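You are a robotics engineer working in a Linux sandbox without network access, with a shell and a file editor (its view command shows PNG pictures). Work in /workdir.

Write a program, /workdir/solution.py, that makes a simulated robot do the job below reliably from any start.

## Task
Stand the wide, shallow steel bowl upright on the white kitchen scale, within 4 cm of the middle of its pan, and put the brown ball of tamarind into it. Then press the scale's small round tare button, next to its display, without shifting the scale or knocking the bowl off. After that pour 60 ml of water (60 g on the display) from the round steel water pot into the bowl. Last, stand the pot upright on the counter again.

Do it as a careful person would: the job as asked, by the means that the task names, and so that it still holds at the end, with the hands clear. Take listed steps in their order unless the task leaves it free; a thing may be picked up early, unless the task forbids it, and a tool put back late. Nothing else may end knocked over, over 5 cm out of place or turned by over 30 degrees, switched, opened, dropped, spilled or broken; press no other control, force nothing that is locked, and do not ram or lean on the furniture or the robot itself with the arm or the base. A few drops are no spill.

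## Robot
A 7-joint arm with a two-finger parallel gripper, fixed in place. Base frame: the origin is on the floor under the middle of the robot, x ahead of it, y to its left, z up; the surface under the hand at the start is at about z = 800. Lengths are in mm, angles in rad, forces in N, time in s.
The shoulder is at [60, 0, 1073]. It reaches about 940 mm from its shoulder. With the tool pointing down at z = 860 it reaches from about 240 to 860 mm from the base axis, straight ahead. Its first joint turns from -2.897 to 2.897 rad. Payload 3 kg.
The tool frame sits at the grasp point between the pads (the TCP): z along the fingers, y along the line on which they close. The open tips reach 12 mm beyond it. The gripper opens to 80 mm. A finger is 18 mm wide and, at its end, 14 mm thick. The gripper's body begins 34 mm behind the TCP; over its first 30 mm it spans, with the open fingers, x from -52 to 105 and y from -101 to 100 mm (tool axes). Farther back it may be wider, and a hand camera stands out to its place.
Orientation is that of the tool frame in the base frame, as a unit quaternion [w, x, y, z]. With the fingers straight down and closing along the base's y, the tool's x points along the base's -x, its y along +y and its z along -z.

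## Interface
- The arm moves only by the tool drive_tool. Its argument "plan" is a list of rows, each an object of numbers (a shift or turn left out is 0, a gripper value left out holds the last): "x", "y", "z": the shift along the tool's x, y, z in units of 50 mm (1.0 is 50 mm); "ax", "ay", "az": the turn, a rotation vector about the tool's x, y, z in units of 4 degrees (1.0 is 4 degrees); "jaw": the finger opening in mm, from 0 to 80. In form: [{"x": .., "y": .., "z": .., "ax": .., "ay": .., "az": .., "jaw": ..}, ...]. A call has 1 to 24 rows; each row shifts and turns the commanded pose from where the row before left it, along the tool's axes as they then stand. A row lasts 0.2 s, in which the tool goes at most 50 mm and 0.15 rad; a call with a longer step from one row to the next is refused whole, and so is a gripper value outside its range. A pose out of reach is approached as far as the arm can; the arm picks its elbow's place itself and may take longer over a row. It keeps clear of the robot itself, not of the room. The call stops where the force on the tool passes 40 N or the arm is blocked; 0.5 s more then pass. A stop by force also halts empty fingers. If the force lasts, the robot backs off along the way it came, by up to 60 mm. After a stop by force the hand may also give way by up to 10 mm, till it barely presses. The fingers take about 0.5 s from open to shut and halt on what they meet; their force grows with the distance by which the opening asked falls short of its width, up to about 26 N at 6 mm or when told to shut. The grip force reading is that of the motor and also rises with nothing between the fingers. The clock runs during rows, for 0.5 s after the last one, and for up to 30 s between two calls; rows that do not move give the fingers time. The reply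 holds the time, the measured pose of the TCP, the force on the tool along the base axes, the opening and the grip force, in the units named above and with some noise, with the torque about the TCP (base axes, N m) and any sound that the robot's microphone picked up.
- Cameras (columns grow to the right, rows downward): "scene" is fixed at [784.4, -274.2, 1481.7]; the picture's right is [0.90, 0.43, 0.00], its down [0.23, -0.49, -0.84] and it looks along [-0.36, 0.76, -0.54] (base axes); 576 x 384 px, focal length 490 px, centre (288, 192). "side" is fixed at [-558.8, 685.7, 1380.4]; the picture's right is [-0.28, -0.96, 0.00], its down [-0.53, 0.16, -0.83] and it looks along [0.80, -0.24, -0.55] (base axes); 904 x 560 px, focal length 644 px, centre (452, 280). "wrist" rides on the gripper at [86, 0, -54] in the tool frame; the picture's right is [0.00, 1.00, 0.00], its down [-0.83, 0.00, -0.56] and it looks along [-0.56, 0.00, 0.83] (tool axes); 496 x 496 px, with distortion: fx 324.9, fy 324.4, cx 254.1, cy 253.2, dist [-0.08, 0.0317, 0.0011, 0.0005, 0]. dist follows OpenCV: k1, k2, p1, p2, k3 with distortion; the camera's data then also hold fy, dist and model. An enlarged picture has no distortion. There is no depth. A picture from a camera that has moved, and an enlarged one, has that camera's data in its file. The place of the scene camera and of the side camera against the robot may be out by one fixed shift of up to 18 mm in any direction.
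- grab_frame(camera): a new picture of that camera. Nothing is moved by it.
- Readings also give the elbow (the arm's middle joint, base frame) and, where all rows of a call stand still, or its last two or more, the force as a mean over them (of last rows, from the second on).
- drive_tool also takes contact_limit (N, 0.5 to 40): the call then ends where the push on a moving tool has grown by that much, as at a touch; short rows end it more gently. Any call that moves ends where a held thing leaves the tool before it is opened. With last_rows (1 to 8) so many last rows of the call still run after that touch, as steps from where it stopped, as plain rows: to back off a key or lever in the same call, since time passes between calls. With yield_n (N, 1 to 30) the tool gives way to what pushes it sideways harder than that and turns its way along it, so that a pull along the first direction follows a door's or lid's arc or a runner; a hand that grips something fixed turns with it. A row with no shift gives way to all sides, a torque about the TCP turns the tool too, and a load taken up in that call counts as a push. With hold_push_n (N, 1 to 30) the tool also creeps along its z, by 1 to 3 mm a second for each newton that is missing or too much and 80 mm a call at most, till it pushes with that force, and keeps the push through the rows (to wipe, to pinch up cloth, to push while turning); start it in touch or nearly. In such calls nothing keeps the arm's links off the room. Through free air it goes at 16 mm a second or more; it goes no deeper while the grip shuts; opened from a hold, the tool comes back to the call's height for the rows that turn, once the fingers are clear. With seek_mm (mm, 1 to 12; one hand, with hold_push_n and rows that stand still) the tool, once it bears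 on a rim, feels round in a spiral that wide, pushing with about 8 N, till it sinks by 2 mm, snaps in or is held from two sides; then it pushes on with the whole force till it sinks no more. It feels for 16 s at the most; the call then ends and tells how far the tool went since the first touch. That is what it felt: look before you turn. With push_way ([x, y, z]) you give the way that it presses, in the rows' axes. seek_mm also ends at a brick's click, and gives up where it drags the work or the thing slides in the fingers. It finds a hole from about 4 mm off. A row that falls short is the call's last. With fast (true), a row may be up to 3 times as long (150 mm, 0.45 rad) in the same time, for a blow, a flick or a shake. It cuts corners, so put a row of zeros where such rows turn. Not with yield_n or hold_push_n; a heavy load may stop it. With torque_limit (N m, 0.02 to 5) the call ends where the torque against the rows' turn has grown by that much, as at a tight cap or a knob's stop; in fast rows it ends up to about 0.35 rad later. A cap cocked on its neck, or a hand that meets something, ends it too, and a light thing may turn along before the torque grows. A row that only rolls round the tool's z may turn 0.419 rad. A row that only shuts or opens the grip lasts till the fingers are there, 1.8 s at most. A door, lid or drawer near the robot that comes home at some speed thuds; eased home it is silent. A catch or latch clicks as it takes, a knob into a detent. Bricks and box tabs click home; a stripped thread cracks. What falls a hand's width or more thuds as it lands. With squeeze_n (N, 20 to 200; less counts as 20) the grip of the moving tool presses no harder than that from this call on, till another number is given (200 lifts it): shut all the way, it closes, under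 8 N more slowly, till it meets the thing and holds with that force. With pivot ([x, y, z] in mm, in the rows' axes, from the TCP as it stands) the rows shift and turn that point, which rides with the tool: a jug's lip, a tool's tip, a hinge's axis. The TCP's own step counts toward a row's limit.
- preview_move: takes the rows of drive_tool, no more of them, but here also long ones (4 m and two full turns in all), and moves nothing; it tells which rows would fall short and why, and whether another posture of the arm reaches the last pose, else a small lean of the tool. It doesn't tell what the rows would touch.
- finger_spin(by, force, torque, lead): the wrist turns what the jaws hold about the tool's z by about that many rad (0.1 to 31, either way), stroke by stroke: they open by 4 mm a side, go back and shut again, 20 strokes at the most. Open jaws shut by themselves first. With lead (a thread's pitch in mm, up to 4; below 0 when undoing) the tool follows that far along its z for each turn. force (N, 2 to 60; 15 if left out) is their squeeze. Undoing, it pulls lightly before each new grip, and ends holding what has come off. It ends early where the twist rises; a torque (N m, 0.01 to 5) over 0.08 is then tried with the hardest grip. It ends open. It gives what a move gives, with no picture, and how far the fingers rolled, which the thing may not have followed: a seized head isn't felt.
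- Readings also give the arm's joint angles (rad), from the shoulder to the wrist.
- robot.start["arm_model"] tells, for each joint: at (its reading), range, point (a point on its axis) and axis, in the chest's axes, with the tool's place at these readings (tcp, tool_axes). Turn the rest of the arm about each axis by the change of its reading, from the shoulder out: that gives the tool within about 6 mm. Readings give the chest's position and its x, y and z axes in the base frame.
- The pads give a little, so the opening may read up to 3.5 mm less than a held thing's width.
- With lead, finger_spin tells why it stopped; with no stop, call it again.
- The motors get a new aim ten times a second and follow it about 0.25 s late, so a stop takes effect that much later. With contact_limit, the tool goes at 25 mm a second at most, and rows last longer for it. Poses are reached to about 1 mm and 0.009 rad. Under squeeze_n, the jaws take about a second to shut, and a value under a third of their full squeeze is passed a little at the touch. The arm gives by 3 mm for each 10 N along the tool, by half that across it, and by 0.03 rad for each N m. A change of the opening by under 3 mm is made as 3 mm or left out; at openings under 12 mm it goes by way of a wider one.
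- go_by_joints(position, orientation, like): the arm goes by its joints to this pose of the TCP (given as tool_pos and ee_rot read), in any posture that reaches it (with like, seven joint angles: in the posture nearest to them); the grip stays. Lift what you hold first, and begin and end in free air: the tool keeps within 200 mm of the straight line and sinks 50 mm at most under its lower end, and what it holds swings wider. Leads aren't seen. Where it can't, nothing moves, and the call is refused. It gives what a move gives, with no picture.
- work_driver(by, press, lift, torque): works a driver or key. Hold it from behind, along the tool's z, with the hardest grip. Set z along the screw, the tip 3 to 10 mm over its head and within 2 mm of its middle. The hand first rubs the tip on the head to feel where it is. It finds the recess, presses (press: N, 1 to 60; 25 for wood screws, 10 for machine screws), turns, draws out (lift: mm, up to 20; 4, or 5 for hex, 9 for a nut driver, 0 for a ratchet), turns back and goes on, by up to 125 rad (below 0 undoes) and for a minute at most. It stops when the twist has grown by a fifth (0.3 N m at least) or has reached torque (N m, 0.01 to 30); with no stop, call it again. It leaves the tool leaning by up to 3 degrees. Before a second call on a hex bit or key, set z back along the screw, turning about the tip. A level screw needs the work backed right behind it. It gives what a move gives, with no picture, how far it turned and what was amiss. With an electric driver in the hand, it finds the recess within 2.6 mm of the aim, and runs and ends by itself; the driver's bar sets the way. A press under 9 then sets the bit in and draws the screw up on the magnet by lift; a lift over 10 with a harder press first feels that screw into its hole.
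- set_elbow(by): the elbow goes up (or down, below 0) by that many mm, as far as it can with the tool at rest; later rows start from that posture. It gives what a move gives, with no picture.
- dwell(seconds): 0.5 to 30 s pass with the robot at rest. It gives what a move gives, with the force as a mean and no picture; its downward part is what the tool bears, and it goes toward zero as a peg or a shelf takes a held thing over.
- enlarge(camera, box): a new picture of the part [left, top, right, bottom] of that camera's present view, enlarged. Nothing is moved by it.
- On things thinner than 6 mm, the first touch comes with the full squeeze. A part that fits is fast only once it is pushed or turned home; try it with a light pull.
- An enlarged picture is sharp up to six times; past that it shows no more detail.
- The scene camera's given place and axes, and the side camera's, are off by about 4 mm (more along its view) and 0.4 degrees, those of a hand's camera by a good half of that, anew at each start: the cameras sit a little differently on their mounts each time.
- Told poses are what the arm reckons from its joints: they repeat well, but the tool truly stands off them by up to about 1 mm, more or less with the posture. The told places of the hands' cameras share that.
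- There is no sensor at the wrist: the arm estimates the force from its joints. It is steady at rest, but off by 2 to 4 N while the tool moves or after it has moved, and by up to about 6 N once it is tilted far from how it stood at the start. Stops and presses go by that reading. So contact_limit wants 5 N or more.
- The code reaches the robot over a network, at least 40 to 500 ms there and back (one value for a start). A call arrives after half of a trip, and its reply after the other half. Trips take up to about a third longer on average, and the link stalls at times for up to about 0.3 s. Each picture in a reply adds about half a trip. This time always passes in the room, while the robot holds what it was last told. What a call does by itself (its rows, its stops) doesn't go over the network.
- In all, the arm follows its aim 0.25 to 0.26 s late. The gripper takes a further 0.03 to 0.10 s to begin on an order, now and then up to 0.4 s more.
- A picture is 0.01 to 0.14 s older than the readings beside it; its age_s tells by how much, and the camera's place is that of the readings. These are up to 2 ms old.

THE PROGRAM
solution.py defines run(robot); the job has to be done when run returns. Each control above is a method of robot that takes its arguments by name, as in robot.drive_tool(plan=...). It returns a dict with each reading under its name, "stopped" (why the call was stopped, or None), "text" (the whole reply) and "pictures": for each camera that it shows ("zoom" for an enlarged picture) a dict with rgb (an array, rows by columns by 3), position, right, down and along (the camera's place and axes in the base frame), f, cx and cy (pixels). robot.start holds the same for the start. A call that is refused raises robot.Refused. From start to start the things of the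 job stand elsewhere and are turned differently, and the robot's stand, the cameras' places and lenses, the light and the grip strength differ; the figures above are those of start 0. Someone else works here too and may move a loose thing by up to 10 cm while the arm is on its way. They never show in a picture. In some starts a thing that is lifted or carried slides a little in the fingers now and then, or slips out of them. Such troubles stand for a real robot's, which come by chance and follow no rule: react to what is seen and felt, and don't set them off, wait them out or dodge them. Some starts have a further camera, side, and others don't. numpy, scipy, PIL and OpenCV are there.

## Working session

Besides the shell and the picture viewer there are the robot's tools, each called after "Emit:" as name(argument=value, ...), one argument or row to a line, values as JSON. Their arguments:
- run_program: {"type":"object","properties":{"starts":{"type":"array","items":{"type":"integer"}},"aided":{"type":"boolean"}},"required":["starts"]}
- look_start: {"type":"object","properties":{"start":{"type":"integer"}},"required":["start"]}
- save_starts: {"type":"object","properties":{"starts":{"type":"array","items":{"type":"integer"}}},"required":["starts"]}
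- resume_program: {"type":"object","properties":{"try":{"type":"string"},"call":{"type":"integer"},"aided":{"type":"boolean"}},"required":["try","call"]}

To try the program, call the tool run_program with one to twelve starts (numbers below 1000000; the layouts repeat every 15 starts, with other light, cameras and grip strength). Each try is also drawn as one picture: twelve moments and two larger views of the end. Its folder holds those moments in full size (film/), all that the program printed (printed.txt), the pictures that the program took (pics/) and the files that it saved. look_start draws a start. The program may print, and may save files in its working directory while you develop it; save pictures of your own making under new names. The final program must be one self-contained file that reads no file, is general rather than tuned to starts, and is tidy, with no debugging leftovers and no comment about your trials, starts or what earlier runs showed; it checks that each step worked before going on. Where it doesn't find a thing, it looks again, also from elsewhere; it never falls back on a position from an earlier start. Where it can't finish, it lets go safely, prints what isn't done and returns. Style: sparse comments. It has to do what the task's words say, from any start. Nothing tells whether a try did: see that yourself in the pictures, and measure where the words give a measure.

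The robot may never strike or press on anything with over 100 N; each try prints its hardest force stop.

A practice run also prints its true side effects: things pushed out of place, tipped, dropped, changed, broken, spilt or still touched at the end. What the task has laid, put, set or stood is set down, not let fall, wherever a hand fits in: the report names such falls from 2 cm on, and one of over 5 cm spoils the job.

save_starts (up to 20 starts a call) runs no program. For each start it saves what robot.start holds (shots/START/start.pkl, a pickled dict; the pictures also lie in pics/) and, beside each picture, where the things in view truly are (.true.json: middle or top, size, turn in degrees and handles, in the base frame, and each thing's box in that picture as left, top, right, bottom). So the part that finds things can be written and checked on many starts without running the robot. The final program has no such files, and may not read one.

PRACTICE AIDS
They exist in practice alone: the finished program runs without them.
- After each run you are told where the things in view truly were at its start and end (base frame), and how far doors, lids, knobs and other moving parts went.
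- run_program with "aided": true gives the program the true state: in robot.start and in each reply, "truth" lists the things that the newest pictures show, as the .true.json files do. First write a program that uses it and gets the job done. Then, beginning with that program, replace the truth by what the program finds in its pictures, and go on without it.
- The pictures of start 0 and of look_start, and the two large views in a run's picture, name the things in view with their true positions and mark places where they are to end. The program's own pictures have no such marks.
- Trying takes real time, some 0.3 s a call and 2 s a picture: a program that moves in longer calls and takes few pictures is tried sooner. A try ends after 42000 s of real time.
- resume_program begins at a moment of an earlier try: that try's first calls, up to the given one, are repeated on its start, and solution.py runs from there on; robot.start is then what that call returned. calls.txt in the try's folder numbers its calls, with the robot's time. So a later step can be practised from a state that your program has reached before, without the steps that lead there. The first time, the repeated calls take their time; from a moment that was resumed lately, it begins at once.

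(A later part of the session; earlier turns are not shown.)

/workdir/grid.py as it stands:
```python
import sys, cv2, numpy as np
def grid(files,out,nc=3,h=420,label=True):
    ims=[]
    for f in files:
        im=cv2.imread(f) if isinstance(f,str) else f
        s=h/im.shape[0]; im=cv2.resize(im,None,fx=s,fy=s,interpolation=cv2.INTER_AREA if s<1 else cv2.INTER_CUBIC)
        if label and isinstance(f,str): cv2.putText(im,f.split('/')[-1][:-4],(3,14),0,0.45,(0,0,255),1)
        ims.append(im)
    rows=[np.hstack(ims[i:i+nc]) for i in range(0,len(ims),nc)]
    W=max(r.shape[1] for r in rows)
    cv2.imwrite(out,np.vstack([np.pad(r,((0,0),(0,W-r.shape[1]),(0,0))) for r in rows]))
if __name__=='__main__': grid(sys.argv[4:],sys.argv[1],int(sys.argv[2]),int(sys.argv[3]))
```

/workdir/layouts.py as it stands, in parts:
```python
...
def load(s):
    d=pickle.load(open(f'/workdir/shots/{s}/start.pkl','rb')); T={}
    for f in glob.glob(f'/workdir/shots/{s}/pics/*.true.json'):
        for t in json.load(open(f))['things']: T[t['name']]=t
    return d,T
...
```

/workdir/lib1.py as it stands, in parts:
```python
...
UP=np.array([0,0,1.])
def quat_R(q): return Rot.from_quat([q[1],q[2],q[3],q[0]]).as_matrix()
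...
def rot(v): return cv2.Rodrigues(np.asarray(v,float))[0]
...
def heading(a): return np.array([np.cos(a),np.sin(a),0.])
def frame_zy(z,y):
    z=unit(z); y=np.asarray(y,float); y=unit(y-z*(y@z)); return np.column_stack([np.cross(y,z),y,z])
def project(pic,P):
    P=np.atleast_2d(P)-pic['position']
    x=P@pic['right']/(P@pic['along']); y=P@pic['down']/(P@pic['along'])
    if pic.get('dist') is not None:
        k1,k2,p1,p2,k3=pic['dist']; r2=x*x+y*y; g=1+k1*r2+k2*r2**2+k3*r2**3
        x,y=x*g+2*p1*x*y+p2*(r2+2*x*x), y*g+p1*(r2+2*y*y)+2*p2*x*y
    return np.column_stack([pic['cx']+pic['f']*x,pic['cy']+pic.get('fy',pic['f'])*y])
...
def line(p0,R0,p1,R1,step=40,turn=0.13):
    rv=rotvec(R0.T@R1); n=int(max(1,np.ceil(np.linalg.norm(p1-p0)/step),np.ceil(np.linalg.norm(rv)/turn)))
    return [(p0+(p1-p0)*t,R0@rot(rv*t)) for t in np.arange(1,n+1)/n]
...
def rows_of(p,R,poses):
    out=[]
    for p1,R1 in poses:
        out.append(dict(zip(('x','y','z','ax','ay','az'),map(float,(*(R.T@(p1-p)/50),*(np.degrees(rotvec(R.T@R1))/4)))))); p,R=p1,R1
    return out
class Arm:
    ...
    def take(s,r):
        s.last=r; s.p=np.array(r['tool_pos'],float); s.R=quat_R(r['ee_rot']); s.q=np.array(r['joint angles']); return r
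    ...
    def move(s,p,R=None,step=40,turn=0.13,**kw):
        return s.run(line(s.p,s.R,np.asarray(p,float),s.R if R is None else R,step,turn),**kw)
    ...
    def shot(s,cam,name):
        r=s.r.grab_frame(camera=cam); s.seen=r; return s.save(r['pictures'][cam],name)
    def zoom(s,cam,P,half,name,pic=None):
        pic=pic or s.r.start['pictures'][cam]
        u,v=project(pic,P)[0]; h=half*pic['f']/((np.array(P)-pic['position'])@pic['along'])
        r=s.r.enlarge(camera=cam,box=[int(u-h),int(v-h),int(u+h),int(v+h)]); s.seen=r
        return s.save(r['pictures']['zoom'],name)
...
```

Emit:
resume_program(
  try="003_start0",
  call=50,
  aided=true,
)

```text
start 0: the program ran to its end; ended at 147 s after 60 calls; force stops 0; side effects: grinder lota is still touched; katori was dropped, not set down; picture: runs/004_start0/film.png
truly, at the start (base frame, mm): steel small bowl middle [104.0, 604.0, 829.0], turned -64.0 degrees; kitchen scale pan top [359.0, 526.0, 818.0], turned 0.0 degrees; tamarind pulp middle [175.0, 711.0, 812.0], turned 143.0 degrees; kitchen scale tare button middle [414.0, 422.0, 819.0], slid to -0.0 (shut 0.0, open 2.0); steel water pot middle [628.0, 279.0, 854.0], turned 161.0 degrees; granite counter top [382.0, 523.0, 800.0], turned -45.0 degrees; kitchen scale middle [359.0, 508.0, 809.0], turned 0.0 degrees
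truly, at the end (base frame, mm): steel small bowl middle [365.0, 525.0, 847.0], turned -57.0 degrees; tamarind pulp middle [352.0, 535.0, 834.0], turned -163.0 degrees; kitchen scale tare button middle [414.0, 422.0, 819.0], slid to -0.0 (shut 0.0, open 2.0); steel water pot middle [392.0, 476.0, 943.0], turned -160.0 degrees; granite counter top [382.0, 523.0, 800.0], turned -45.0 degrees; kitchen scale middle [359.0, 508.0, 809.0], turned 0.0 degrees; garlic middle [556.0, 462.0, 816.0], turned -45.0 degrees; sink side top drawer middle [220.0, 510.0, 614.0], slid to 0.0 (shut 0.0, open 368.0)
truly, parts that move: kitchen scale tare button slides from 0 (shut) to 2 (open) mm: -0 at the start, -0 to 1.5 on the way, -0 at the end; sink side top drawer slides from 0 (shut) to 368 (open) mm: 0 at the start, 0 to 0 on the way, 0 at the end; sink side middle drawer slides from 0 (shut) to 368 (open) mm: 0 at the start, 0 to 0 on the way, 0 at the end; big burner knob turns from 0 (shut) to 180 (open) degrees: 0 at the start, 0 to 0 on the way, 0 at the end; stove side top drawer slides from 0 (shut) to 368 (open) mm: 0 at the start, 0 to 0 on the way, 0 at the end
[105.0, 106.0, 107.0], 'yaw': -157.0, 'tilt': 41, 'foot_top_z': [865.0, 1028.0]}
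 at [ 400.8  462.7 1001.7] err [-0.1 -0.   0.5] 0.005 gap 2.9 26.1 F [0.5, 1.4, -4.7] [0.11, -0.14, 0.16] None t 106.0 [ 1.91  0.41 -0.97  1.91 -0.01  1.15  0.43] []
 at [400.5 464.6 999.6] err [ 0.8 -0.3 -0.1] 0.005 gap 2.9 25.7 F [-0.3, 0.5, -4.7] [0.31, 0.02, 0.1] None t 109.8 [ 1.91  0.44 -0.96  1.89 -0.03  1.18  0.45] []
    q49 {'name': 'steel water pot', 'centre': [404.0, 454.0, 945.0], 'size': [105.0, 106.0, 107.0], 'yaw': -156.0, 'tilt': 47, 'foot_top_z': [863.0, 1027.0]}
 at [397.6 467.5 998.5] err [-0.7  0.2 -0.3] 0.005 gap 2.9 25.8 F [1.6, -0.1, -6.6] [0.33, 0.03, 0.08] None t 114.2 [ 1.92  0.48 -0.96  1.86 -0.05  1.22  0.47] []
 at [397.6 469.9 997.9] err [ 0.7  0.2 -0.3] 0.007 gap 2.9 26.3 F [1.3, 0.1, -4.1] [0.37, -0.01, 0.11] None t 118.0 [ 1.92  0.51 -0.96  1.84 -0.08  1.24  0.48] []
    q55 {'name': 'steel water pot', 'centre': [404.0, 455.0, 945.0], 'size': [105.0, 106.0, 107.0], 'yaw': -155.0, 'tilt': 53, 'foot_top_z': [863.0, 1027.0]}
 at [395.3 472.6 997.6] err [-0.1  0.3  0.2] 0.006 gap 2.9 25.2 F [1.9, 1.4, -4.0] [0.24, 0.26, 0.19] None t 122.5 [ 1.92  0.55 -0.95  1.8  -0.09  1.29  0.49] []
 at [393.5 474.8 996.7] err [-0.4 -0.2  0.5] 0.005 gap 2.9 25.7 F [0.3, 1.2, -4.5] [0.34, -0.23, 0.23] None t 126.2 [ 1.94  0.59 -0.97  1.78 -0.1   1.31  0.5 ] []
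    q61 {'name': 'steel water pot', 'centre': [403.0, 455.0, 945.0], 'size': [105.0, 106.0, 107.0], 'yaw': -155.0, 'tilt': 59, 'foot_top_z': [864.0, 1026.0]}
 at [392.6 477.7 993.8] err [ 0.3 -0.1 -0.9] 0.002 gap 2.9 26.1 F [-0.1, 1.4, -3.6] [0.35, 0.08, 0.2] None t 130.7 [ 1.94  0.63 -0.96  1.74 -0.11  1.35  0.51] []
 at [390.4 480.4 993.7] err [-0.2 -0.2  0.7] 0.002 gap 2.9 25.9 F [1.2, 0.6, -4.4] [0.32, -0.03, 0.08] None t 134.5 [ 1.94  0.66 -0.96  1.72 -0.13  1.38  0.52] []
    q67 {'name': 'steel water pot', 'centre': [403.0, 456.0, 945.0], 'size': [105.0, 106.0, 107.0], 'yaw': -154.0, 'tilt': 65, 'foot_top_z': [866.0, 1024.0]}
 at [389.  483.5 991.1] err [ 0.1 -0.1  0.1] 0.003 gap 2.9 25.9 F [1.6, 1.0, -3.3] [0.3, -0.08, 0.27] None t 138.9 [ 1.93  0.7  -0.95  1.68 -0.14  1.42  0.52] []
 at [409.5 448.5 987.9] err [ 0.2  0.3 -0.1] 0.006 gap 2.9 25.9 F [-0.3, 1.5, -4.9] [-0.43, -0.12, -0.13] None t 146.7 [ 1.62  0.18 -0.81  2.17  0.67  0.85 -0.15] []
    p4 {'name': 'steel water pot', 'centre': [392.0, 476.0, 943.0], 'size': [105.0, 106.0, 107.0], 'yaw': -160.0, 'tilt': 1, 'foot_top_z': [887.0, 998.0]}
```

```bash
cd /workdir/runs/004_start0; head -n 32 printed.txt | cut -c1-230; python3 ../../grid.py ../../v/a.png 4 300 p0.png p1.png p2.png p3.png q43.png q55.png q61.png q67.png w1.png wq43.png wq55.png wq67.png d5[258].png d61.png d6[47].png d70.png
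```

```text
 at [414.6 418.  991.8] err [ 0.  -0.5 -0.1] 0.0 gap 0.0 17.0 F [-1.6, 1.2, 0.3] [-0.2, -0.52, -0.1] None t 73.9 [ 1.48  0.08 -0.68  2.23  0.42  0.81 -1.53] []
 at [624.5 213.6 971.1] err [ 1.2  1.4 -0.8] 0.01 gap 29.9 0.2 F [-1.5, 1.9, -0.4] [-0.24, -0.21, -0.11] None t 78.7 [ 1.18  0.4  -0.97  2.04  0.95  0.96 -0.27] []
 at [626.2 244.2 898.1] err [ 0.6 -0.5 -0.7] 0.007 gap 29.9 0.1 F [-0.6, 1.8, 0.6] [-0.46, -0.11, -0.08] None t 82.9 [ 1.12  0.57 -0.85  2.01  1.13  0.9  -0.36] []
    p0 {'name': 'steel water pot', 'centre': [628.0, 279.0, 854.0], 'size': [105.0, 106.0, 107.0], 'yaw': 161.0, 'tilt': 0, 'foot_top_z': [800.0, 907.0]}
jaw 0 2.9 26.5 [-1.3, 1.0, 0.1] None
    p1 {'name': 'steel water pot', 'centre': [627.0, 279.0, 855.0], 'size': [105.0, 106.0, 107.0], 'yaw': 165.0, 'tilt': 2, 'foot_top_z': [799.0, 910.0]}
 at [626.1 244.7 959. ] err [0.5 0.  0.2] 0.007 gap 2.9 26.0 F [0.2, 1.4, -5.6] [-0.46, -0.01, 0.04] None t 87.1 [ 1.21  0.46 -0.95  2.01  1.    0.94 -0.25] []
    p2 {'name': 'steel water pot', 'centre': [627.0, 279.0, 915.0], 'size': [105.0, 106.0, 107.0], 'yaw': 166.0, 'tilt': 2, 'foot_top_z': [859.0, 971.0]}
time: 89.4
tool_pos: [626.2, 244.7, 959.0]
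ee_rot: [0.009, 0.031, 0.978, 0.208]
ft_force: [0.0, 1.1, -5.9]
mean force: [0.03, 1.11, -5.88]
ft_torque: [-0.37, -0.04, -0.01]
finger_gap: 2.9
finger_force: 26.0
joint angles: [1.206, 0.459, -0.949, 2.011, 0.998, 0.942, -0.251]
elbow: [188.1, 147.2, 1335.0]
chest position: [0.1, -0.1, 1072.9]
chest axes: [[1.0, 0.0, -0.0001], [0.0, 1.0, 0.0], [0.0001, 0.0, 1.0]]
 at [626.1 245.  985.5] err [ 0.   0.3 -0.3] 0.0 gap 2.9 25.5 F [-2.4, 3.0, -8.1] [-0.44, -0.42, -0.01] None t 90.5 [ 1.23  0.41 -0.98  2.    0.93  0.96 -0.2 ] []
 at [408.6 448.4 986.9] err [-0.6 -0.   1.1] 0.006 gap 2.9 25.5 F [-1.0, 0.6, -3.6] [-0.34, -0.4, -0.08] None t 95.2 [ 1.64  0.18 -0.84  2.17  0.74  0.86 -0.2 ] []
    p3 {'name': 'steel water pot', 'centre': [390.0, 477.0, 943.0], 'size': [105.0, 106.0, 107.0], 'yaw': -161.0, 'tilt': 2, 'foot_top_z': [886.0, 999.0]}
 at [ 404.4  458.5 1003. ] err [ 1.2 -0.3 -0.4] 0.006 gap 2.9 26.4 F [-0.4, 1.8, -5.5] [-0.12, -0.12, 0.09] None t 100.3 [ 1.89  0.35 -0.97  1.96  0.04  1.09  0.38] []
 at [ 401.3  461.2 1002.2] err [-0.8  0.5 -0.3] 0.005 gap 2.9 26.3 F [1.1, 1.1, -4.8] [0.08, -0.2, 0.36] None t 101.6 [ 1.9   0.38 -0.97  1.94  0.01  1.12  0.42] []
    q43 {'name': 'steel water pot', 'centre': [402.0, 456.0, 947.0], 'size': [105.0, 106.0, 107.0], 'yaw': -157.0, 'tilt': 41, 'foot_top_z': [865.0, 1028.0]}
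 at [ 400.8  462.7 1001.7] err [-0.1 -0.   0.5] 0.005 gap 2.9 26.1 F [0.5, 1.4, -4.7] [0.11, -0.14, 0.16] None t 106.0 [ 1.91  0.41 -0.97  1.91 -0.01  1.15  0.43] []
 at [400.5 464.6 999.6] err [ 0.8 -0.3 -0.1] 0.005 gap 2.9 25.7 F [-0.3, 0.5, -4.7] [0.31, 0.02, 0.1] None t 109.8 [ 1.91  0.44 -0.96  1.89 -0.03  1.18  0.45] []
    q49 {'name': 'steel water pot', 'centre': [404.0, 454.0, 945.0], 'size': [105.0, 106.0, 107.0], 'yaw': -156.0, 'tilt': 47, 'foot_top_z': [863.0, 1027.0]}
 at [397.6 467.5 998.5] err [-0.7  0.2 -0.3] 0.005 gap 2.9 25.8 F [1.6, -0.1, -6.6] [0.33, 0.03, 0.08] None t 114.2 [ 1.92  0.48 -0.96  1.86 -0.05  1.22  0.47] []
 at [397.6 469.9 997.9] err [ 0.7  0.2 -0.3] 0.007 gap 2.9 26.3 F [1.3, 0.1, -4.1] [0.37, -0.01, 0.11] None t 118.0 [ 1.92  0.51 -0.96  1.84 -0.08  1.24  0.48] []
    q55 {'name': 'steel water pot', 'centre': [404.0, 455.0, 945.0], 'size': [105.0, 106.0, 107.0], 'yaw': -155.0, 'tilt': 53, 'foot_top_z': [863.0, 1027.0]}
```

View /workdir/v/a.png

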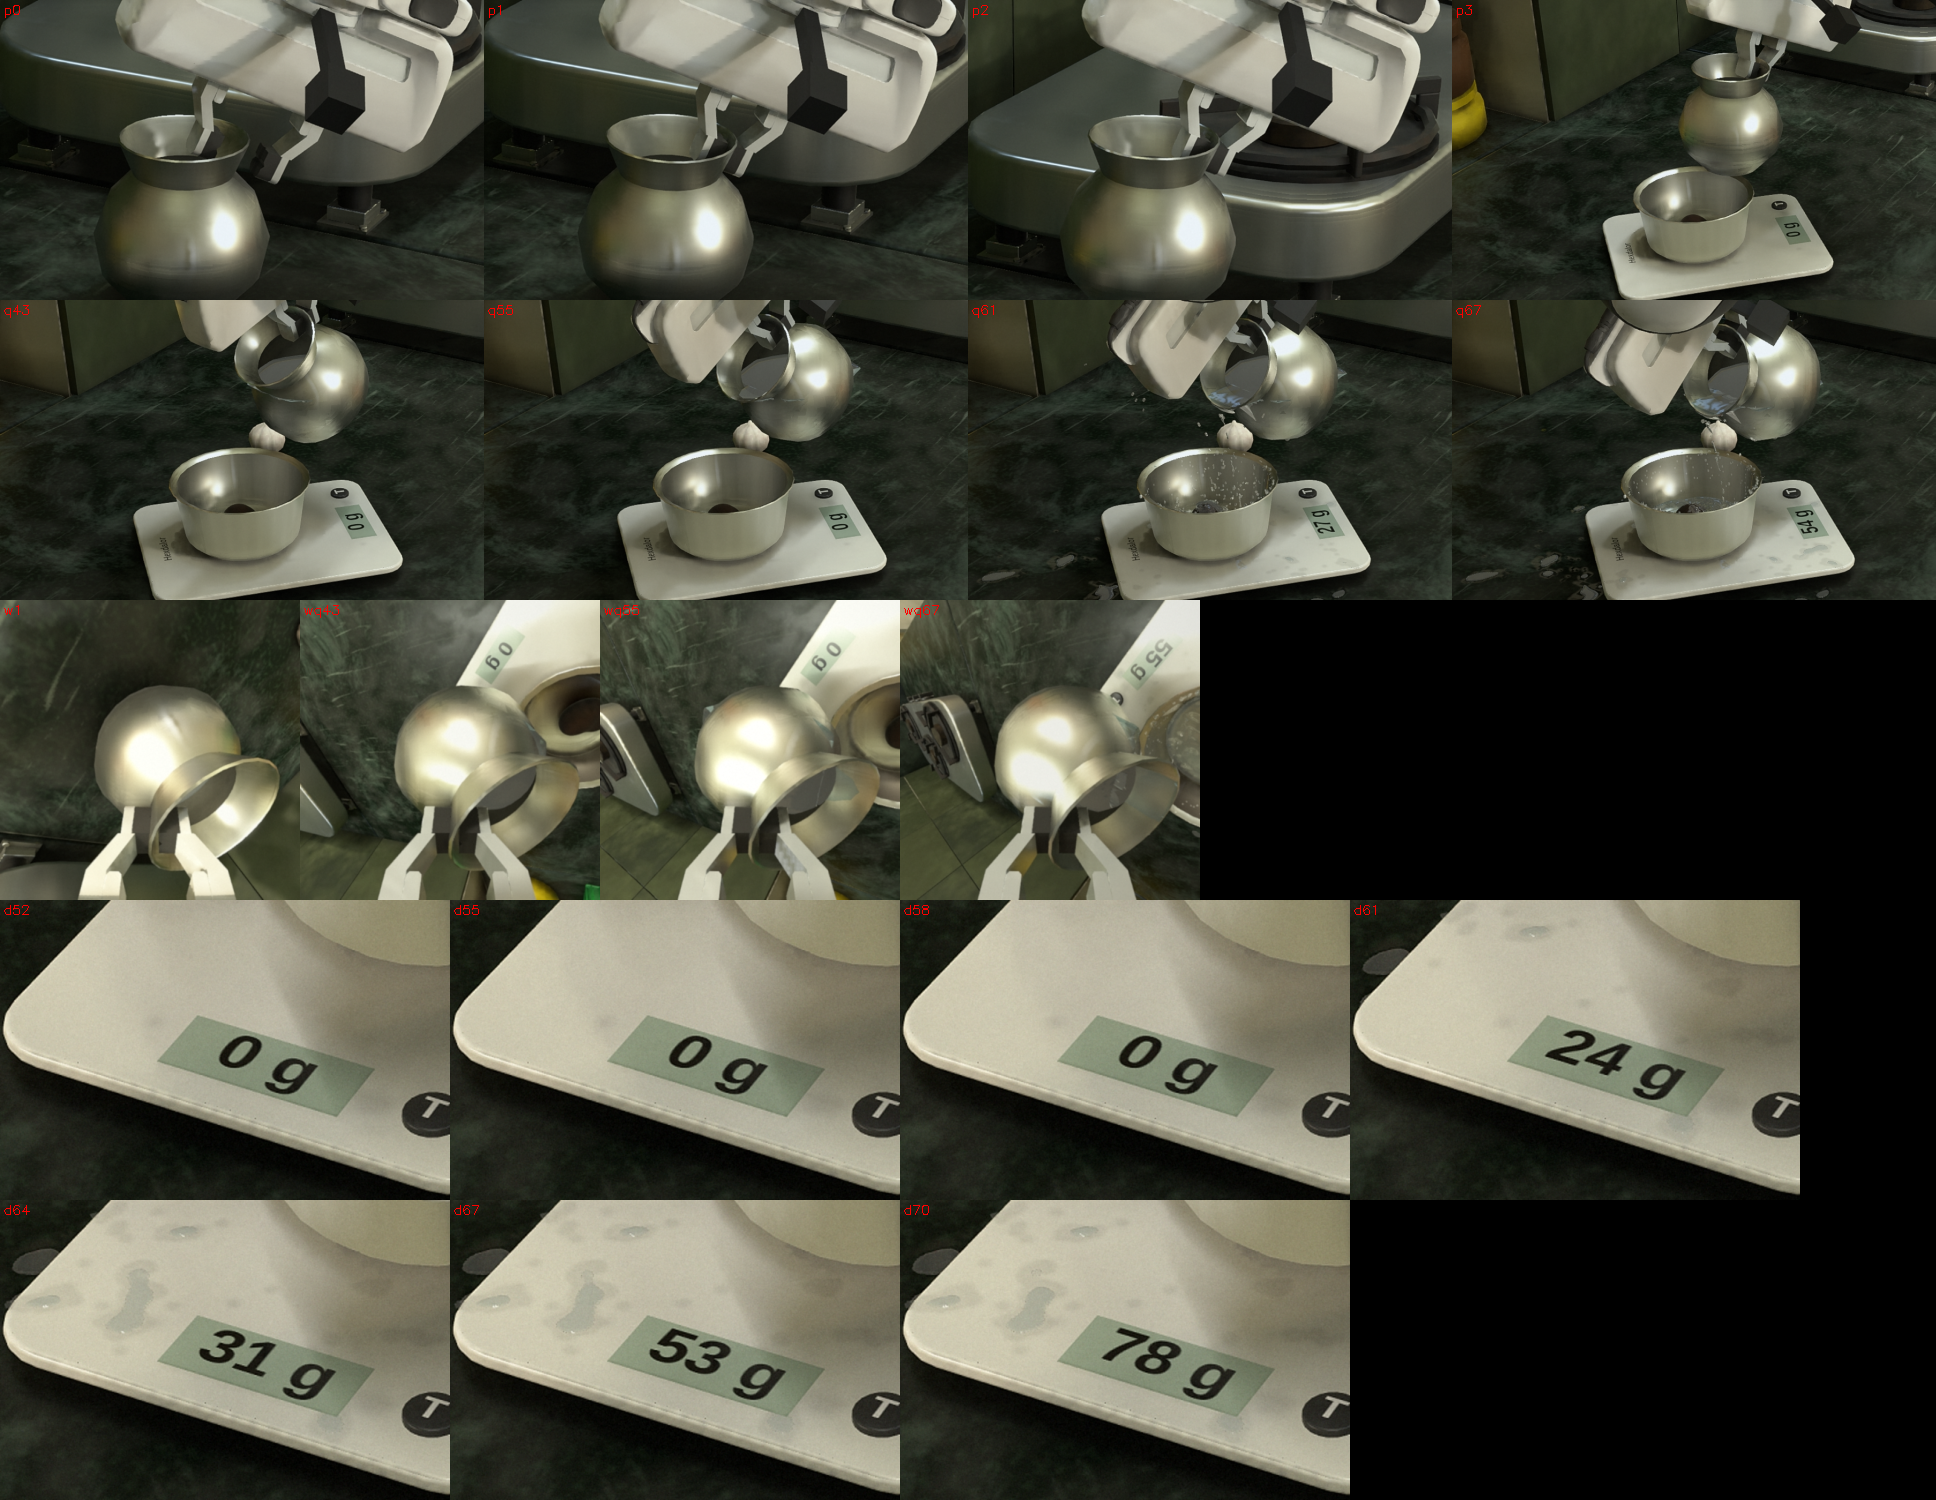

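```bash
cd /workdir
cat > rect.py <<'E'
from lib1 import *; from grid import grid
def rect(pic,c,yaw,w,h,res,z):
    X,Y=np.meshgrid(np.arange(-w/2,w/2,res)+res/2,np.arange(h/2,-h/2,-res)-res/2)
    ex=heading(yaw); ey=heading(yaw+np.pi/2)
    P=np.array([c[0],c[1],z])+X.reshape(-1,1)*ex+Y.reshape(-1,1)*ey
    uv=(project(pic,P)-0.5).astype(np.float32).reshape(*X.shape,2)
    return cv2.remap(np.ascontiguousarray(pic['rgb'][:,:,::-1]),uv[...,0],uv[...,1],cv2.INTER_LINEAR)
L=lambda n: pickle.load(open(n+'.pkl','rb'))
if __name__=='__main__':
    ims=[rect(L('runs/002_start0/w_scale'),(359,508),0,200,250,0.4,818)]
    for x in range(0,500,25): cv2.line(ims[0],(x,0),(x,8),(0,0,255),1)
    fs=['runs/002_start0/z_disp_wrist','runs/003_start0/d1','runs/004_start0/d58','runs/004_start0/d61','runs/004_start0/d64','runs/004_start0/d67','runs/004_start0/d70','runs/004_start0/wq67']
    R=[rect(L(f),(359,422),0,100,40,0.25,818) for f in fs]
    grid([ims[0],np.vstack(R[:4]),np.vstack(R[4:])],'v/a.png',3,640)
E
python3 rect.py
```

```text
(no output)
```

View /workdir/v/a.png

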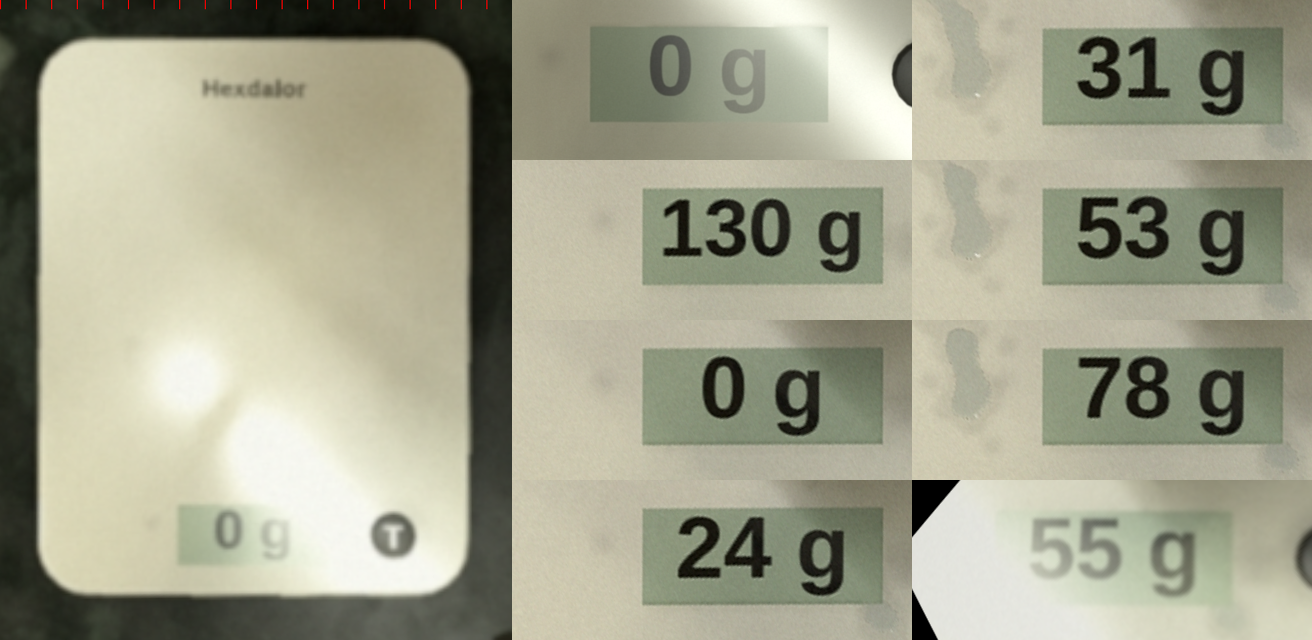

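```bash
cd /workdir; cat > vis.py <<'E'
from lib1 import *
D=np.radians
POT=np.array([(29,0),(49,24),(53,48),(44.5,70),(29.5,86),(39,107)])
pz=np.linspace(0,107,108); pr=np.interp(pz,POT[:,1],POT[:,0])
def grasp(d,hand,roll=0):
    R=frame_zy(-UP*np.cos(D(26))+d*np.sin(D(26)),d*hand)@rot([0,roll,0]); return -d*34.4+UP*98.8,R
def pose(bowl,d,th,inset,clear):
    Q=rot(np.cross(UP,d)*th); lip=d*39+UP*107
    a=np.linspace(0,2*np.pi,36); pts=(np.stack([pr[:,None]*np.cos(a),pr[:,None]*np.sin(a),pz[:,None]+0*a],-1).reshape(-1,3)-lip)@Q.T+bowl-d*inset
    rr=np.hypot(*(pts-bowl)[:,:2].T); off=np.maximum(0,np.abs(rr-57)-4)
    near=off<clear
    h=(bowl[2]+57+np.sqrt(clear**2-off[near]**2)-pts[near,2]).max()
    L=bowl-d*inset+UP*h
    return L-Q@lip,Q,h
def seen(C,Rc,P,o,Q,bowl):
    v=(P-C)@Rc; ok=np.maximum(np.abs(v[:,0]/v[:,2]),np.abs(v[:,1]/v[:,2])).max()
    S=(C+(P[:,None]-C)*np.linspace(0,1,120)[:,None]).reshape(-1,3)
    l=(S-o)@Q; dp=np.hypot(np.hypot(l[:,0],l[:,1])[:,None]-pr[::4],l[:,2:]-pz[::4]).min()
    b=S-bowl; m=b[:,2]<57; db=(np.hypot(b[m,0],b[m,1])-(51+10*b[m,2]/57)).min()
    return round(ok,2),round(dp),round(db)
cam=np.column_stack([[0,1,0],[-.8267,0,-.5626],[-.5626,0,.8267]])
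P=np.array([(x,-104+y,0.) for x in (-24,0,24) for y in (-10,10)])
if __name__=='__main__':
  for inset in (15,25):
    print('inset',inset,'lip above rim',[round(pose(np.zeros(3),heading(0),D(t),inset,9)[2]-57) for t in (0,20,40,50,60,70,80,90)])
  for ang in (20,30,40,50,60):
   for roll in (0,15):
    bowl=np.zeros(3); d=heading(D(90+ang)); g,R=grasp(d,1,D(roll)); out=[]
    for t in (50,60,70,80,90):
        o,Q,h=pose(bowl,d,D(t),22,9); Rt=Q@R; C=o+Q@g+Rt@[86,0,-54]
        out.append(seen(C,Rt@cam,P,o,Q,bowl))
    print(ang,roll,[(float(a),b,c) for a,b,c in out])
E
python3 vis.py; grep -n "" runs/004_start0/calls.txt | sed -n 50,75p
```

```text
inset 15 lip above rim [116, 106, 79, 65, 52, 41, 29, 19]
inset 25 lip above rim [116, 102, 74, 59, 46, 32, 23, 15]
20 0 [(0.53, 1, 29), (0.52, 0, 25), (0.54, 3, 19), (0.63, 9, 14), (0.72, 15, 8)]
20 15 [(0.31, 0, 27), (0.38, 1, 22), (0.46, 1, 15), (0.54, 5, 8), (0.62, 7, 1)]
30 0 [(0.63, 4, 32), (0.62, 9, 28), (0.63, 14, 23), (0.73, 19, 18), (0.83, 25, 12)]
30 15 [(0.39, 0, 29), (0.44, 3, 24), (0.53, 9, 18), (0.61, 14, 12), (0.69, 14, 5)]
40 0 [(0.72, 13, 34), (0.72, 18, 30), (0.76, 24, 26), (0.87, 28, 21), (0.99, 31, 17)]
40 15 [(0.46, 7, 30), (0.52, 14, 26), (0.62, 19, 20), (0.71, 20, 15), (0.8, 22, 9)]
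50 0 [(0.81, 23, 35), (0.82, 29, 32), (0.91, 33, 28), (1.05, 37, 25), (1.19, 37, 20)]
50 15 [(0.53, 18, 30), (0.62, 24, 27), (0.73, 26, 23), (0.83, 27, 18), (0.94, 29, 13)]
60 0 [(0.89, 33, 35), (0.92, 38, 33), (1.1, 42, 30), (1.29, 42, 27), (1.47, 43, 24)]
60 15 [(0.6, 28, 31), (0.73, 32, 28), (0.86, 32, 25), (0.99, 34, 21), (1.12, 36, 17)]
50:50 72.1 s enlarge
51:51 72.4 s grab_frame
52:52 72.7 s grab_frame
53:53 73.9 s drive_tool
54:54 78.7 s drive_tool
55:55 79.0 s grab_frame
56:56 82.9 s drive_tool
57:57 83.1 s enlarge
58:58 84.3 s drive_tool
59:59 84.5 s enlarge
60:60 84.9 s grab_frame
61:61 87.1 s drive_tool
62:62 87.3 s enlarge
63:63 87.6 s grab_frame
64:64 89.4 s dwell
65:65 90.5 s drive_tool
66:66 95.2 s drive_tool
67:67 95.4 s enlarge
68:68 100.3 s drive_tool
69:69 101.6 s drive_tool
70:70 103.8 s dwell
71:71 103.9 s enlarge
72:72 104.2 s enlarge
73:73 104.6 s grab_frame
74:74 106.0 s drive_tool
75:75 108.2 s dwell
```

```bash
cd /workdir; cat lib1.py > solution.py; sed -n '2,/^def seen/p' vis.py | sed '$d' >> solution.py; cat >> solution.py <<'E'
def run(robot):
    a=Arm(robot); bowl=np.array([365,525,818.]); disp=np.array([359,422,818.])
    side=a.shot('side','s0')
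    d=heading(D(120)); g,R=grasp(d,1)
    def tool(t):
        o,Q,h=pose(bowl,d,D(t),20,9); return o+Q@g,Q@R
    a.move(*tool(0)); a.run([tool(t) for t in range(3,53,3)]+[tool(52)])
    pic=a.shot('wrist','w0'); off=a.R.T@(pic['position']-a.p); ax=a.R.T@np.column_stack([pic[k] for k in ('right','down','along')])
    log=[]; t=52
    def read(n):
        for i in range(n):
            c=dict(pic,position=a.p+a.R@off); c['right'],c['down'],c['along']=(a.R@ax).T
            z=a.zoom('wrist',disp,42,f'z{len(log):03d}',c); r=a.seen; Q=quat_R(r['ee_rot'])@R.T
            log.append((t,r['time']-z['age_s'],np.degrees(np.arccos(Q[2,2])),r['tool_pos']))
    while t<70:
        a.take(robot.drive_tool(plan=rows_of(*tool(t),[tool(t+0.5)]))); t+=0.5
        read(1 if t<55 else 3)
        if t in (60,64,68): a.zoom('side',bowl+UP*60,130,f's{int(t)}',side)
    read(8)
    a.take(robot.drive_tool(plan=rows_of(*tool(t),[tool(t-4)]))); t-=4
    read(5)
    pickle.dump(log,open('log.pkl','wb'))
    a.run([tool(t) for t in range(64,-1,-4)]); a.zoom('side',bowl,200,'send',side)
E
```

```text
(no output)
```

Emit:
resume_program(
  try="004_start0",
  call=66,
  aided=true,
)

```text
start 0: the program crashed; ended at 102 s after 6 calls; force stops 0; side effects: grinder lota tipped; grinder lota is still touched; katori was dropped, not set down; picture: runs/005_start0/film.png
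truly, at the start (base frame, mm): steel small bowl middle [104.0, 604.0, 829.0], turned -64.0 degrees; kitchen scale pan top [359.0, 526.0, 818.0], turned 0.0 degrees; tamarind pulp middle [175.0, 711.0, 812.0], turned 143.0 degrees; kitchen scale tare button middle [414.0, 422.0, 819.0], slid to -0.0 (shut 0.0, open 2.0); steel water pot middle [628.0, 279.0, 854.0], turned 161.0 degrees; granite counter top [382.0, 523.0, 800.0], turned -45.0 degrees; kitchen scale middle [359.0, 508.0, 809.0], turned 0.0 degrees
truly, at the end (base frame, mm): steel small bowl middle [365.0, 525.0, 847.0], turned -57.0 degrees; kitchen scale pan top [359.0, 526.0, 818.0], turned 0.0 degrees; tamarind pulp middle [352.0, 535.0, 834.0], turned -164.0 degrees; kitchen scale tare button middle [414.0, 422.0, 819.0], slid to -0.0 (shut 0.0, open 2.0); steel water pot middle [406.0, 453.0, 932.0], turned -156.0 degrees; granite counter top [382.0, 523.0, 800.0], turned -45.0 degrees; kitchen scale middle [359.0, 508.0, 809.0], turned 0.0 degrees; garlic middle [556.0, 462.0, 816.0], turned -45.0 degrees; sink side top drawer middle [220.0, 510.0, 614.0], slid to 0.0 (shut 0.0, open 368.0)
truly, parts that move: kitchen scale tare button slides from 0 (shut) to 2 (open) mm: -0 at the start, -0 to -0 on the way, -0 at the end; sink side top drawer slides from 0 (shut) to 368 (open) mm: 0 at the start, 0 to 0 on the way, 0 at the end; big burner knob turns from 0 (shut) to 180 (open) degrees: 0 at the start, 0 to 0 on the way, 0 at the end; stove side top drawer slides from 0 (shut) to 368 (open) mm: 0 at the start, 0 to 0 on the way, 0 at the end
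 at [412.4 443.7 982.9] err [ 0.7 -0.4  0.1] 0.009 gap 2.9 25.9 F [-1.3, 1.8, -4.3] [-0.58, -0.31, -0.16] None t 96.5 [ 1.61  0.19 -0.83  2.17  0.79  0.88 -0.26] []
 at [400.6 463.2 986.8] err [-0.2  0.3 -0.1] 0.004 gap 2.9 26.3 F [1.3, 0.7, -4.7] [0.2, 0.1, 0.06] None t 100.8 [ 1.91  0.48 -0.96  1.9  -0.02  1.17  0.46] []
Traceback (most recent call last):
  File "solution.py", line 125, in run
    read(1 if t<55 else 3)
    ~~~~^^^^^^^^^^^^^^^^^^
  File "solution.py", line 121, in read
    z=a.zoom('wrist',disp,42,f'z{len(log):03d}',c); r=a.seen; Q=quat_R(r['ee_rot'])@R.T
                                                                       ~^^^^^^^^^^
KeyError: 'ee_rot'
```

```bash
cd /workdir; sed -i "s/Q=quat_R(r\['ee_rot'\])@R.T/Q=a.R@R.T/; s/log.append((t,r\['time'\]-z\['age_s'\],np.degrees(np.arccos(Q\[2,2\])),r\['tool_pos'\]))/log.append((t,a.last['time'],np.degrees(np.arccos(Q[2,2])),a.p,i,{k:v for k,v in r.items() if k not in ('pictures','truth')}))/" solution.py; grep -n "log.append" solution.py
```

```text
122:            log.append((t,a.last['time'],np.degrees(np.arccos(Q[2,2])),a.p,i,{k:v for k,v in r.items() if k not in ('pictures','truth')}))
```

Emit:
resume_program(
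  try="004_start0",
  call=66,
  aided=true,
)

```text
start 0: the program ran to its end; ended at 174 s after 157 calls; force stops 0; side effects: grinder lota is still touched; katori was dropped, not set down; picture: runs/006_start0/film.png
truly, at the start (base frame, mm): steel small bowl middle [104.0, 604.0, 829.0], turned -64.0 degrees; kitchen scale pan top [359.0, 526.0, 818.0], turned 0.0 degrees; tamarind pulp middle [175.0, 711.0, 812.0], turned 143.0 degrees; kitchen scale tare button middle [414.0, 422.0, 819.0], slid to -0.0 (shut 0.0, open 2.0); steel water pot middle [628.0, 279.0, 854.0], turned 161.0 degrees; granite counter top [382.0, 523.0, 800.0], turned -45.0 degrees; kitchen scale middle [359.0, 508.0, 809.0], turned 0.0 degrees
truly, at the end (base frame, mm): steel small bowl middle [365.0, 525.0, 847.0], turned -57.0 degrees; tamarind pulp middle [352.0, 535.0, 834.0], turned -162.0 degrees; kitchen scale tare button middle [414.0, 422.0, 819.0], slid to -0.0 (shut 0.0, open 2.0); steel water pot middle [393.0, 475.0, 939.0], turned -161.0 degrees; granite counter top [382.0, 523.0, 800.0], turned -45.0 degrees; kitchen scale middle [359.0, 508.0, 809.0], turned 0.0 degrees; garlic middle [556.0, 462.0, 816.0], turned -45.0 degrees; sink side top drawer middle [220.0, 510.0, 614.0], slid to 0.0 (shut 0.0, open 368.0)
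truly, parts that move: kitchen scale tare button slides from 0 (shut) to 2 (open) mm: -0 at the start, -0 to -0 on the way, -0 at the end; sink side top drawer slides from 0 (shut) to 368 (open) mm: 0 at the start, 0 to 0 on the way, 0 at the end
 at [411.7 444.4 983.2] err [0.  0.3 0.4] 0.007 gap 2.9 25.9 F [-1.3, 1.1, -4.7] [-0.53, -0.32, -0.18] None t 96.5 [ 1.62  0.18 -0.83  2.18  0.79  0.86 -0.25] []
 at [400.6 462.9 986.9] err [-0.2 -0.  -0. ] 0.005 gap 2.9 26.3 F [1.2, 0.4, -5.0] [0.15, 0.12, 0.06] None t 100.8 [ 1.91  0.47 -0.96  1.9  -0.02  1.16  0.45] []
 at [412.  444.3 982.2] err [ 0.3  0.2 -0.6] 0.009 gap 2.9 26.0 F [-2.1, 0.4, -4.7] [-0.29, -0.39, 0.07] None t 173.7 [ 1.57  0.18 -0.78  2.18  0.77  0.86 -0.24] []
```

```bash
cd /workdir; cat > t.py <<'E'
from rect import *
d='runs/006_start0/'
log=L(d+'log'); print(log[5])
ims=[]
for i,l in enumerate(log):
    im=rect(L(d+f'z{i:03d}'),(359,422),0,64,34,0.45,818)
    cv2.putText(im,f'{l[0]} {l[2]:.1f} {l[1]:.0f}',(2,10),0,0.4,(0,0,255),1); ims.append(im)
grid(ims[5:],'v/a.png',12,76)
grid([d+'s60.png',d+'s64.png',d+'s68.png',d+'send.png'],'v/b.png',2,400)
E
python3 t.py
```

```text
(55.0, 108.0, np.float64(54.480805880616295), array([398.5, 465.5, 985.8]), 0, {'stopped': None, 'text': '3.22 times; it has an f, cx and cy of its own', '3.22 times; it has an f, cx and cy of its own': ''})
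```

View /workdir/v/a.png

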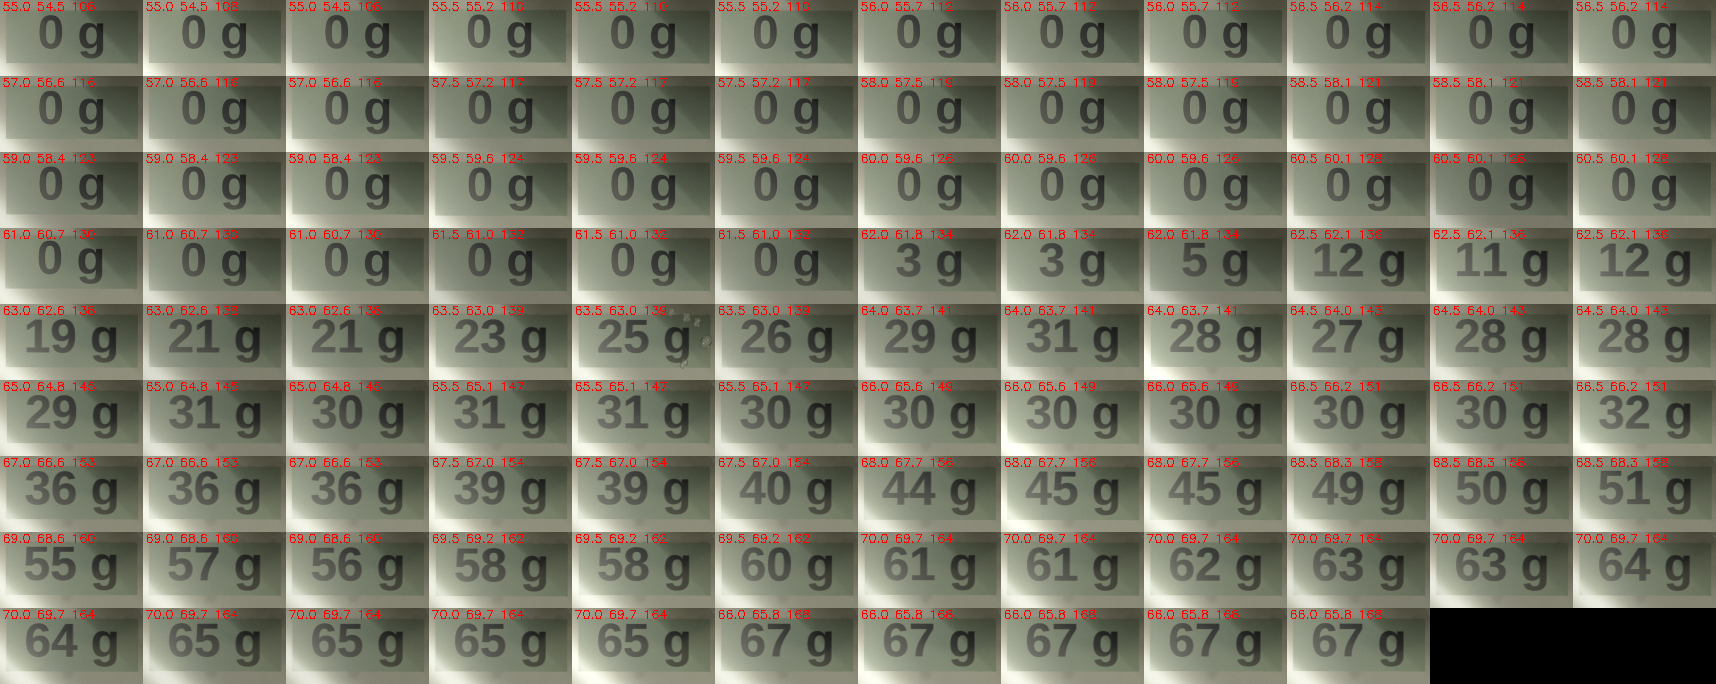

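View /workdir/v/b.png

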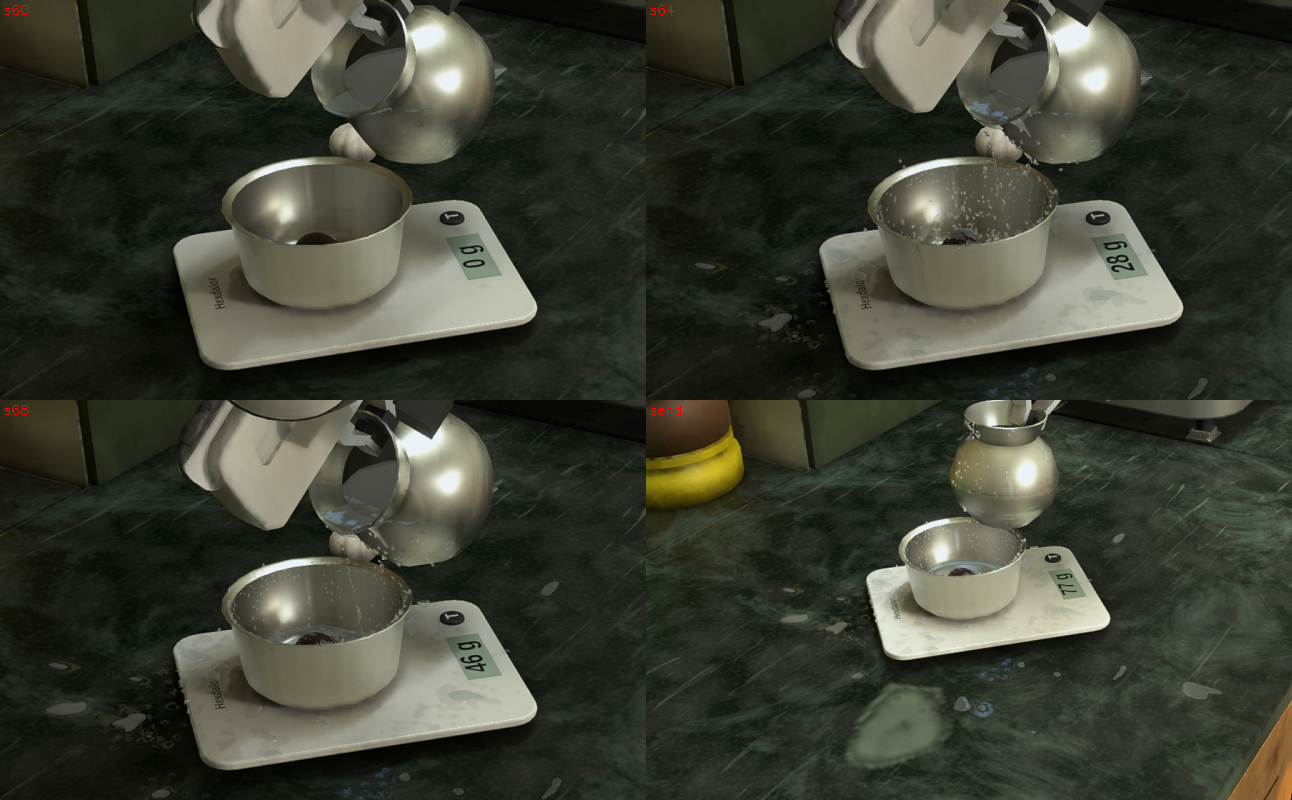

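```bash
cd /workdir
cat > glyphs.py <<'E'
from rect import *
d='runs/006_start0/'
vals=[0]*47+[3,3,5,12,11,12,19,21,21,23,25,26,29,31,28,27,28,28,29,31,30,31,31,30,30,30,30,30,30,32,36,36,36,39,39,40,44,45,45,49,50,51,55,57,56,58,58,60,61,61,62,63,63,64,64,65,65,65,65,67,67,67,67,67]
log=L(d+'log'); print(len(log),len(vals))
res=0.125
def ink(pic):
    g=rect(pic,(359,422),0,72,32,res,818).astype(np.float32).mean(2)
    g=cv2.GaussianBlur(g,(0,0),1)
    k=cv2.getStructuringElement(cv2.MORPH_ELLIPSE,(41,41))
    bg=cv2.morphologyEx(g,cv2.MORPH_CLOSE,k); dk=bg-g
    mx=cv2.dilate(dk,cv2.getStructuringElement(cv2.MORPH_ELLIPSE,(25,25)))
    return np.clip(dk/np.maximum(mx,20),0,1)
G={}; info=[]
for i,v in enumerate(vals):
    if i<44 or i==57: continue
    m=ink(L(d+f'z{i:03d}'))
    n,lab,st,cen=cv2.connectedComponentsWithStats((m>0.5).astype(np.uint8))
    c=[j for j in range(1,n) if st[j,4]>2000 and 100<st[j,3]<150]; c.sort(key=lambda j:st[j,0])
    if len(c)!=len(str(v))+1: print('skip',i,v,len(c)); continue
    gx,gy=cen[c[-1]]
    info.append((v,[(np.round((st[j,0]-288)*res,1),np.round((st[j,0]+st[j,2]-288)*res,1),np.round((st[j,1]-128)*res,1),np.round((st[j,1]+st[j,3]-128)*res,1)) for j in c]))
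    for k,ch in enumerate(str(v)[::-1]+'g'):
        x=gx+(-18.2-11.9*k)/res if ch!='g' else gx
        p=cv2.getRectSubPix(m*(cv2.dilate((lab==c[-2-k if ch!='g' else -1]).astype(np.uint8),np.ones((7,7)))),(96,176),(x,gy-2/res))
        G.setdefault(ch,[]).append(p)
for v,b in info[::7]: print(v,[tuple(map(float,x)) for x in b])
M={k:np.mean(v,0) for k,v in G.items()}; pickle.dump(M,open('glyphs.pkl','wb'))
cv2.imwrite('v/a.png',np.hstack([M[k] for k in sorted(M)])*255); print({k:len(v) for k,v in G.items()})
E
python3 glyphs.py
```

```text
111 111
0 [(-14.2, -4.0, -10.4, 4.8), (3.8, 14.4, -6.9, 9.1)]
11 [(-19.8, -9.5, -10.4, 4.6), (-7.8, 2.5, -10.2, 4.8), (9.9, 20.9, -6.9, 9.2)]
29 [(-19.9, -9.4, -10.1, 4.9), (-7.9, 2.5, -10.0, 5.1), (10.1, 21.0, -6.5, 9.5)]
31 [(-20.1, -9.4, -10.2, 4.9), (-7.5, 2.6, -10.0, 4.8), (9.9, 20.8, -6.8, 9.2)]
30 [(-20.5, -9.8, -10.1, 5.1), (-8.2, 2.0, -10.0, 5.1), (9.6, 20.5, -6.5, 9.5)]
39 [(-20.5, -9.8, -10.4, 4.9), (-8.4, 2.0, -10.2, 4.9), (9.6, 20.4, -6.8, 9.1)]
50 [(-20.0, -9.2, -10.1, 4.9), (-8.0, 2.2, -10.2, 4.9), (10.0, 20.8, -6.8, 9.2)]
60 [(-20.1, -9.6, -10.1, 5.0), (-8.1, 2.1, -10.0, 5.1), (9.9, 20.6, -6.6, 9.5)]
64 [(-20.2, -9.8, -10.1, 5.0), (-8.8, 2.9, -9.9, 4.9), (9.8, 20.5, -6.6, 9.4)]
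67 [(-20.2, -9.8, -10.1, 5.0), (-8.2, 1.9, -9.9, 4.9), (9.6, 20.4, -6.6, 9.4)]
{'0': 13, 'g': 66, '3': 22, '5': 15, '2': 14, '1': 14, '9': 6, '6': 22, '8': 5, '7': 7, '4': 8}[ WARN:0@2.235] global loadsave.cpp:1063 imwrite_ Unsupported depth image for selected encoder is fallbacked to CV_8U.
```

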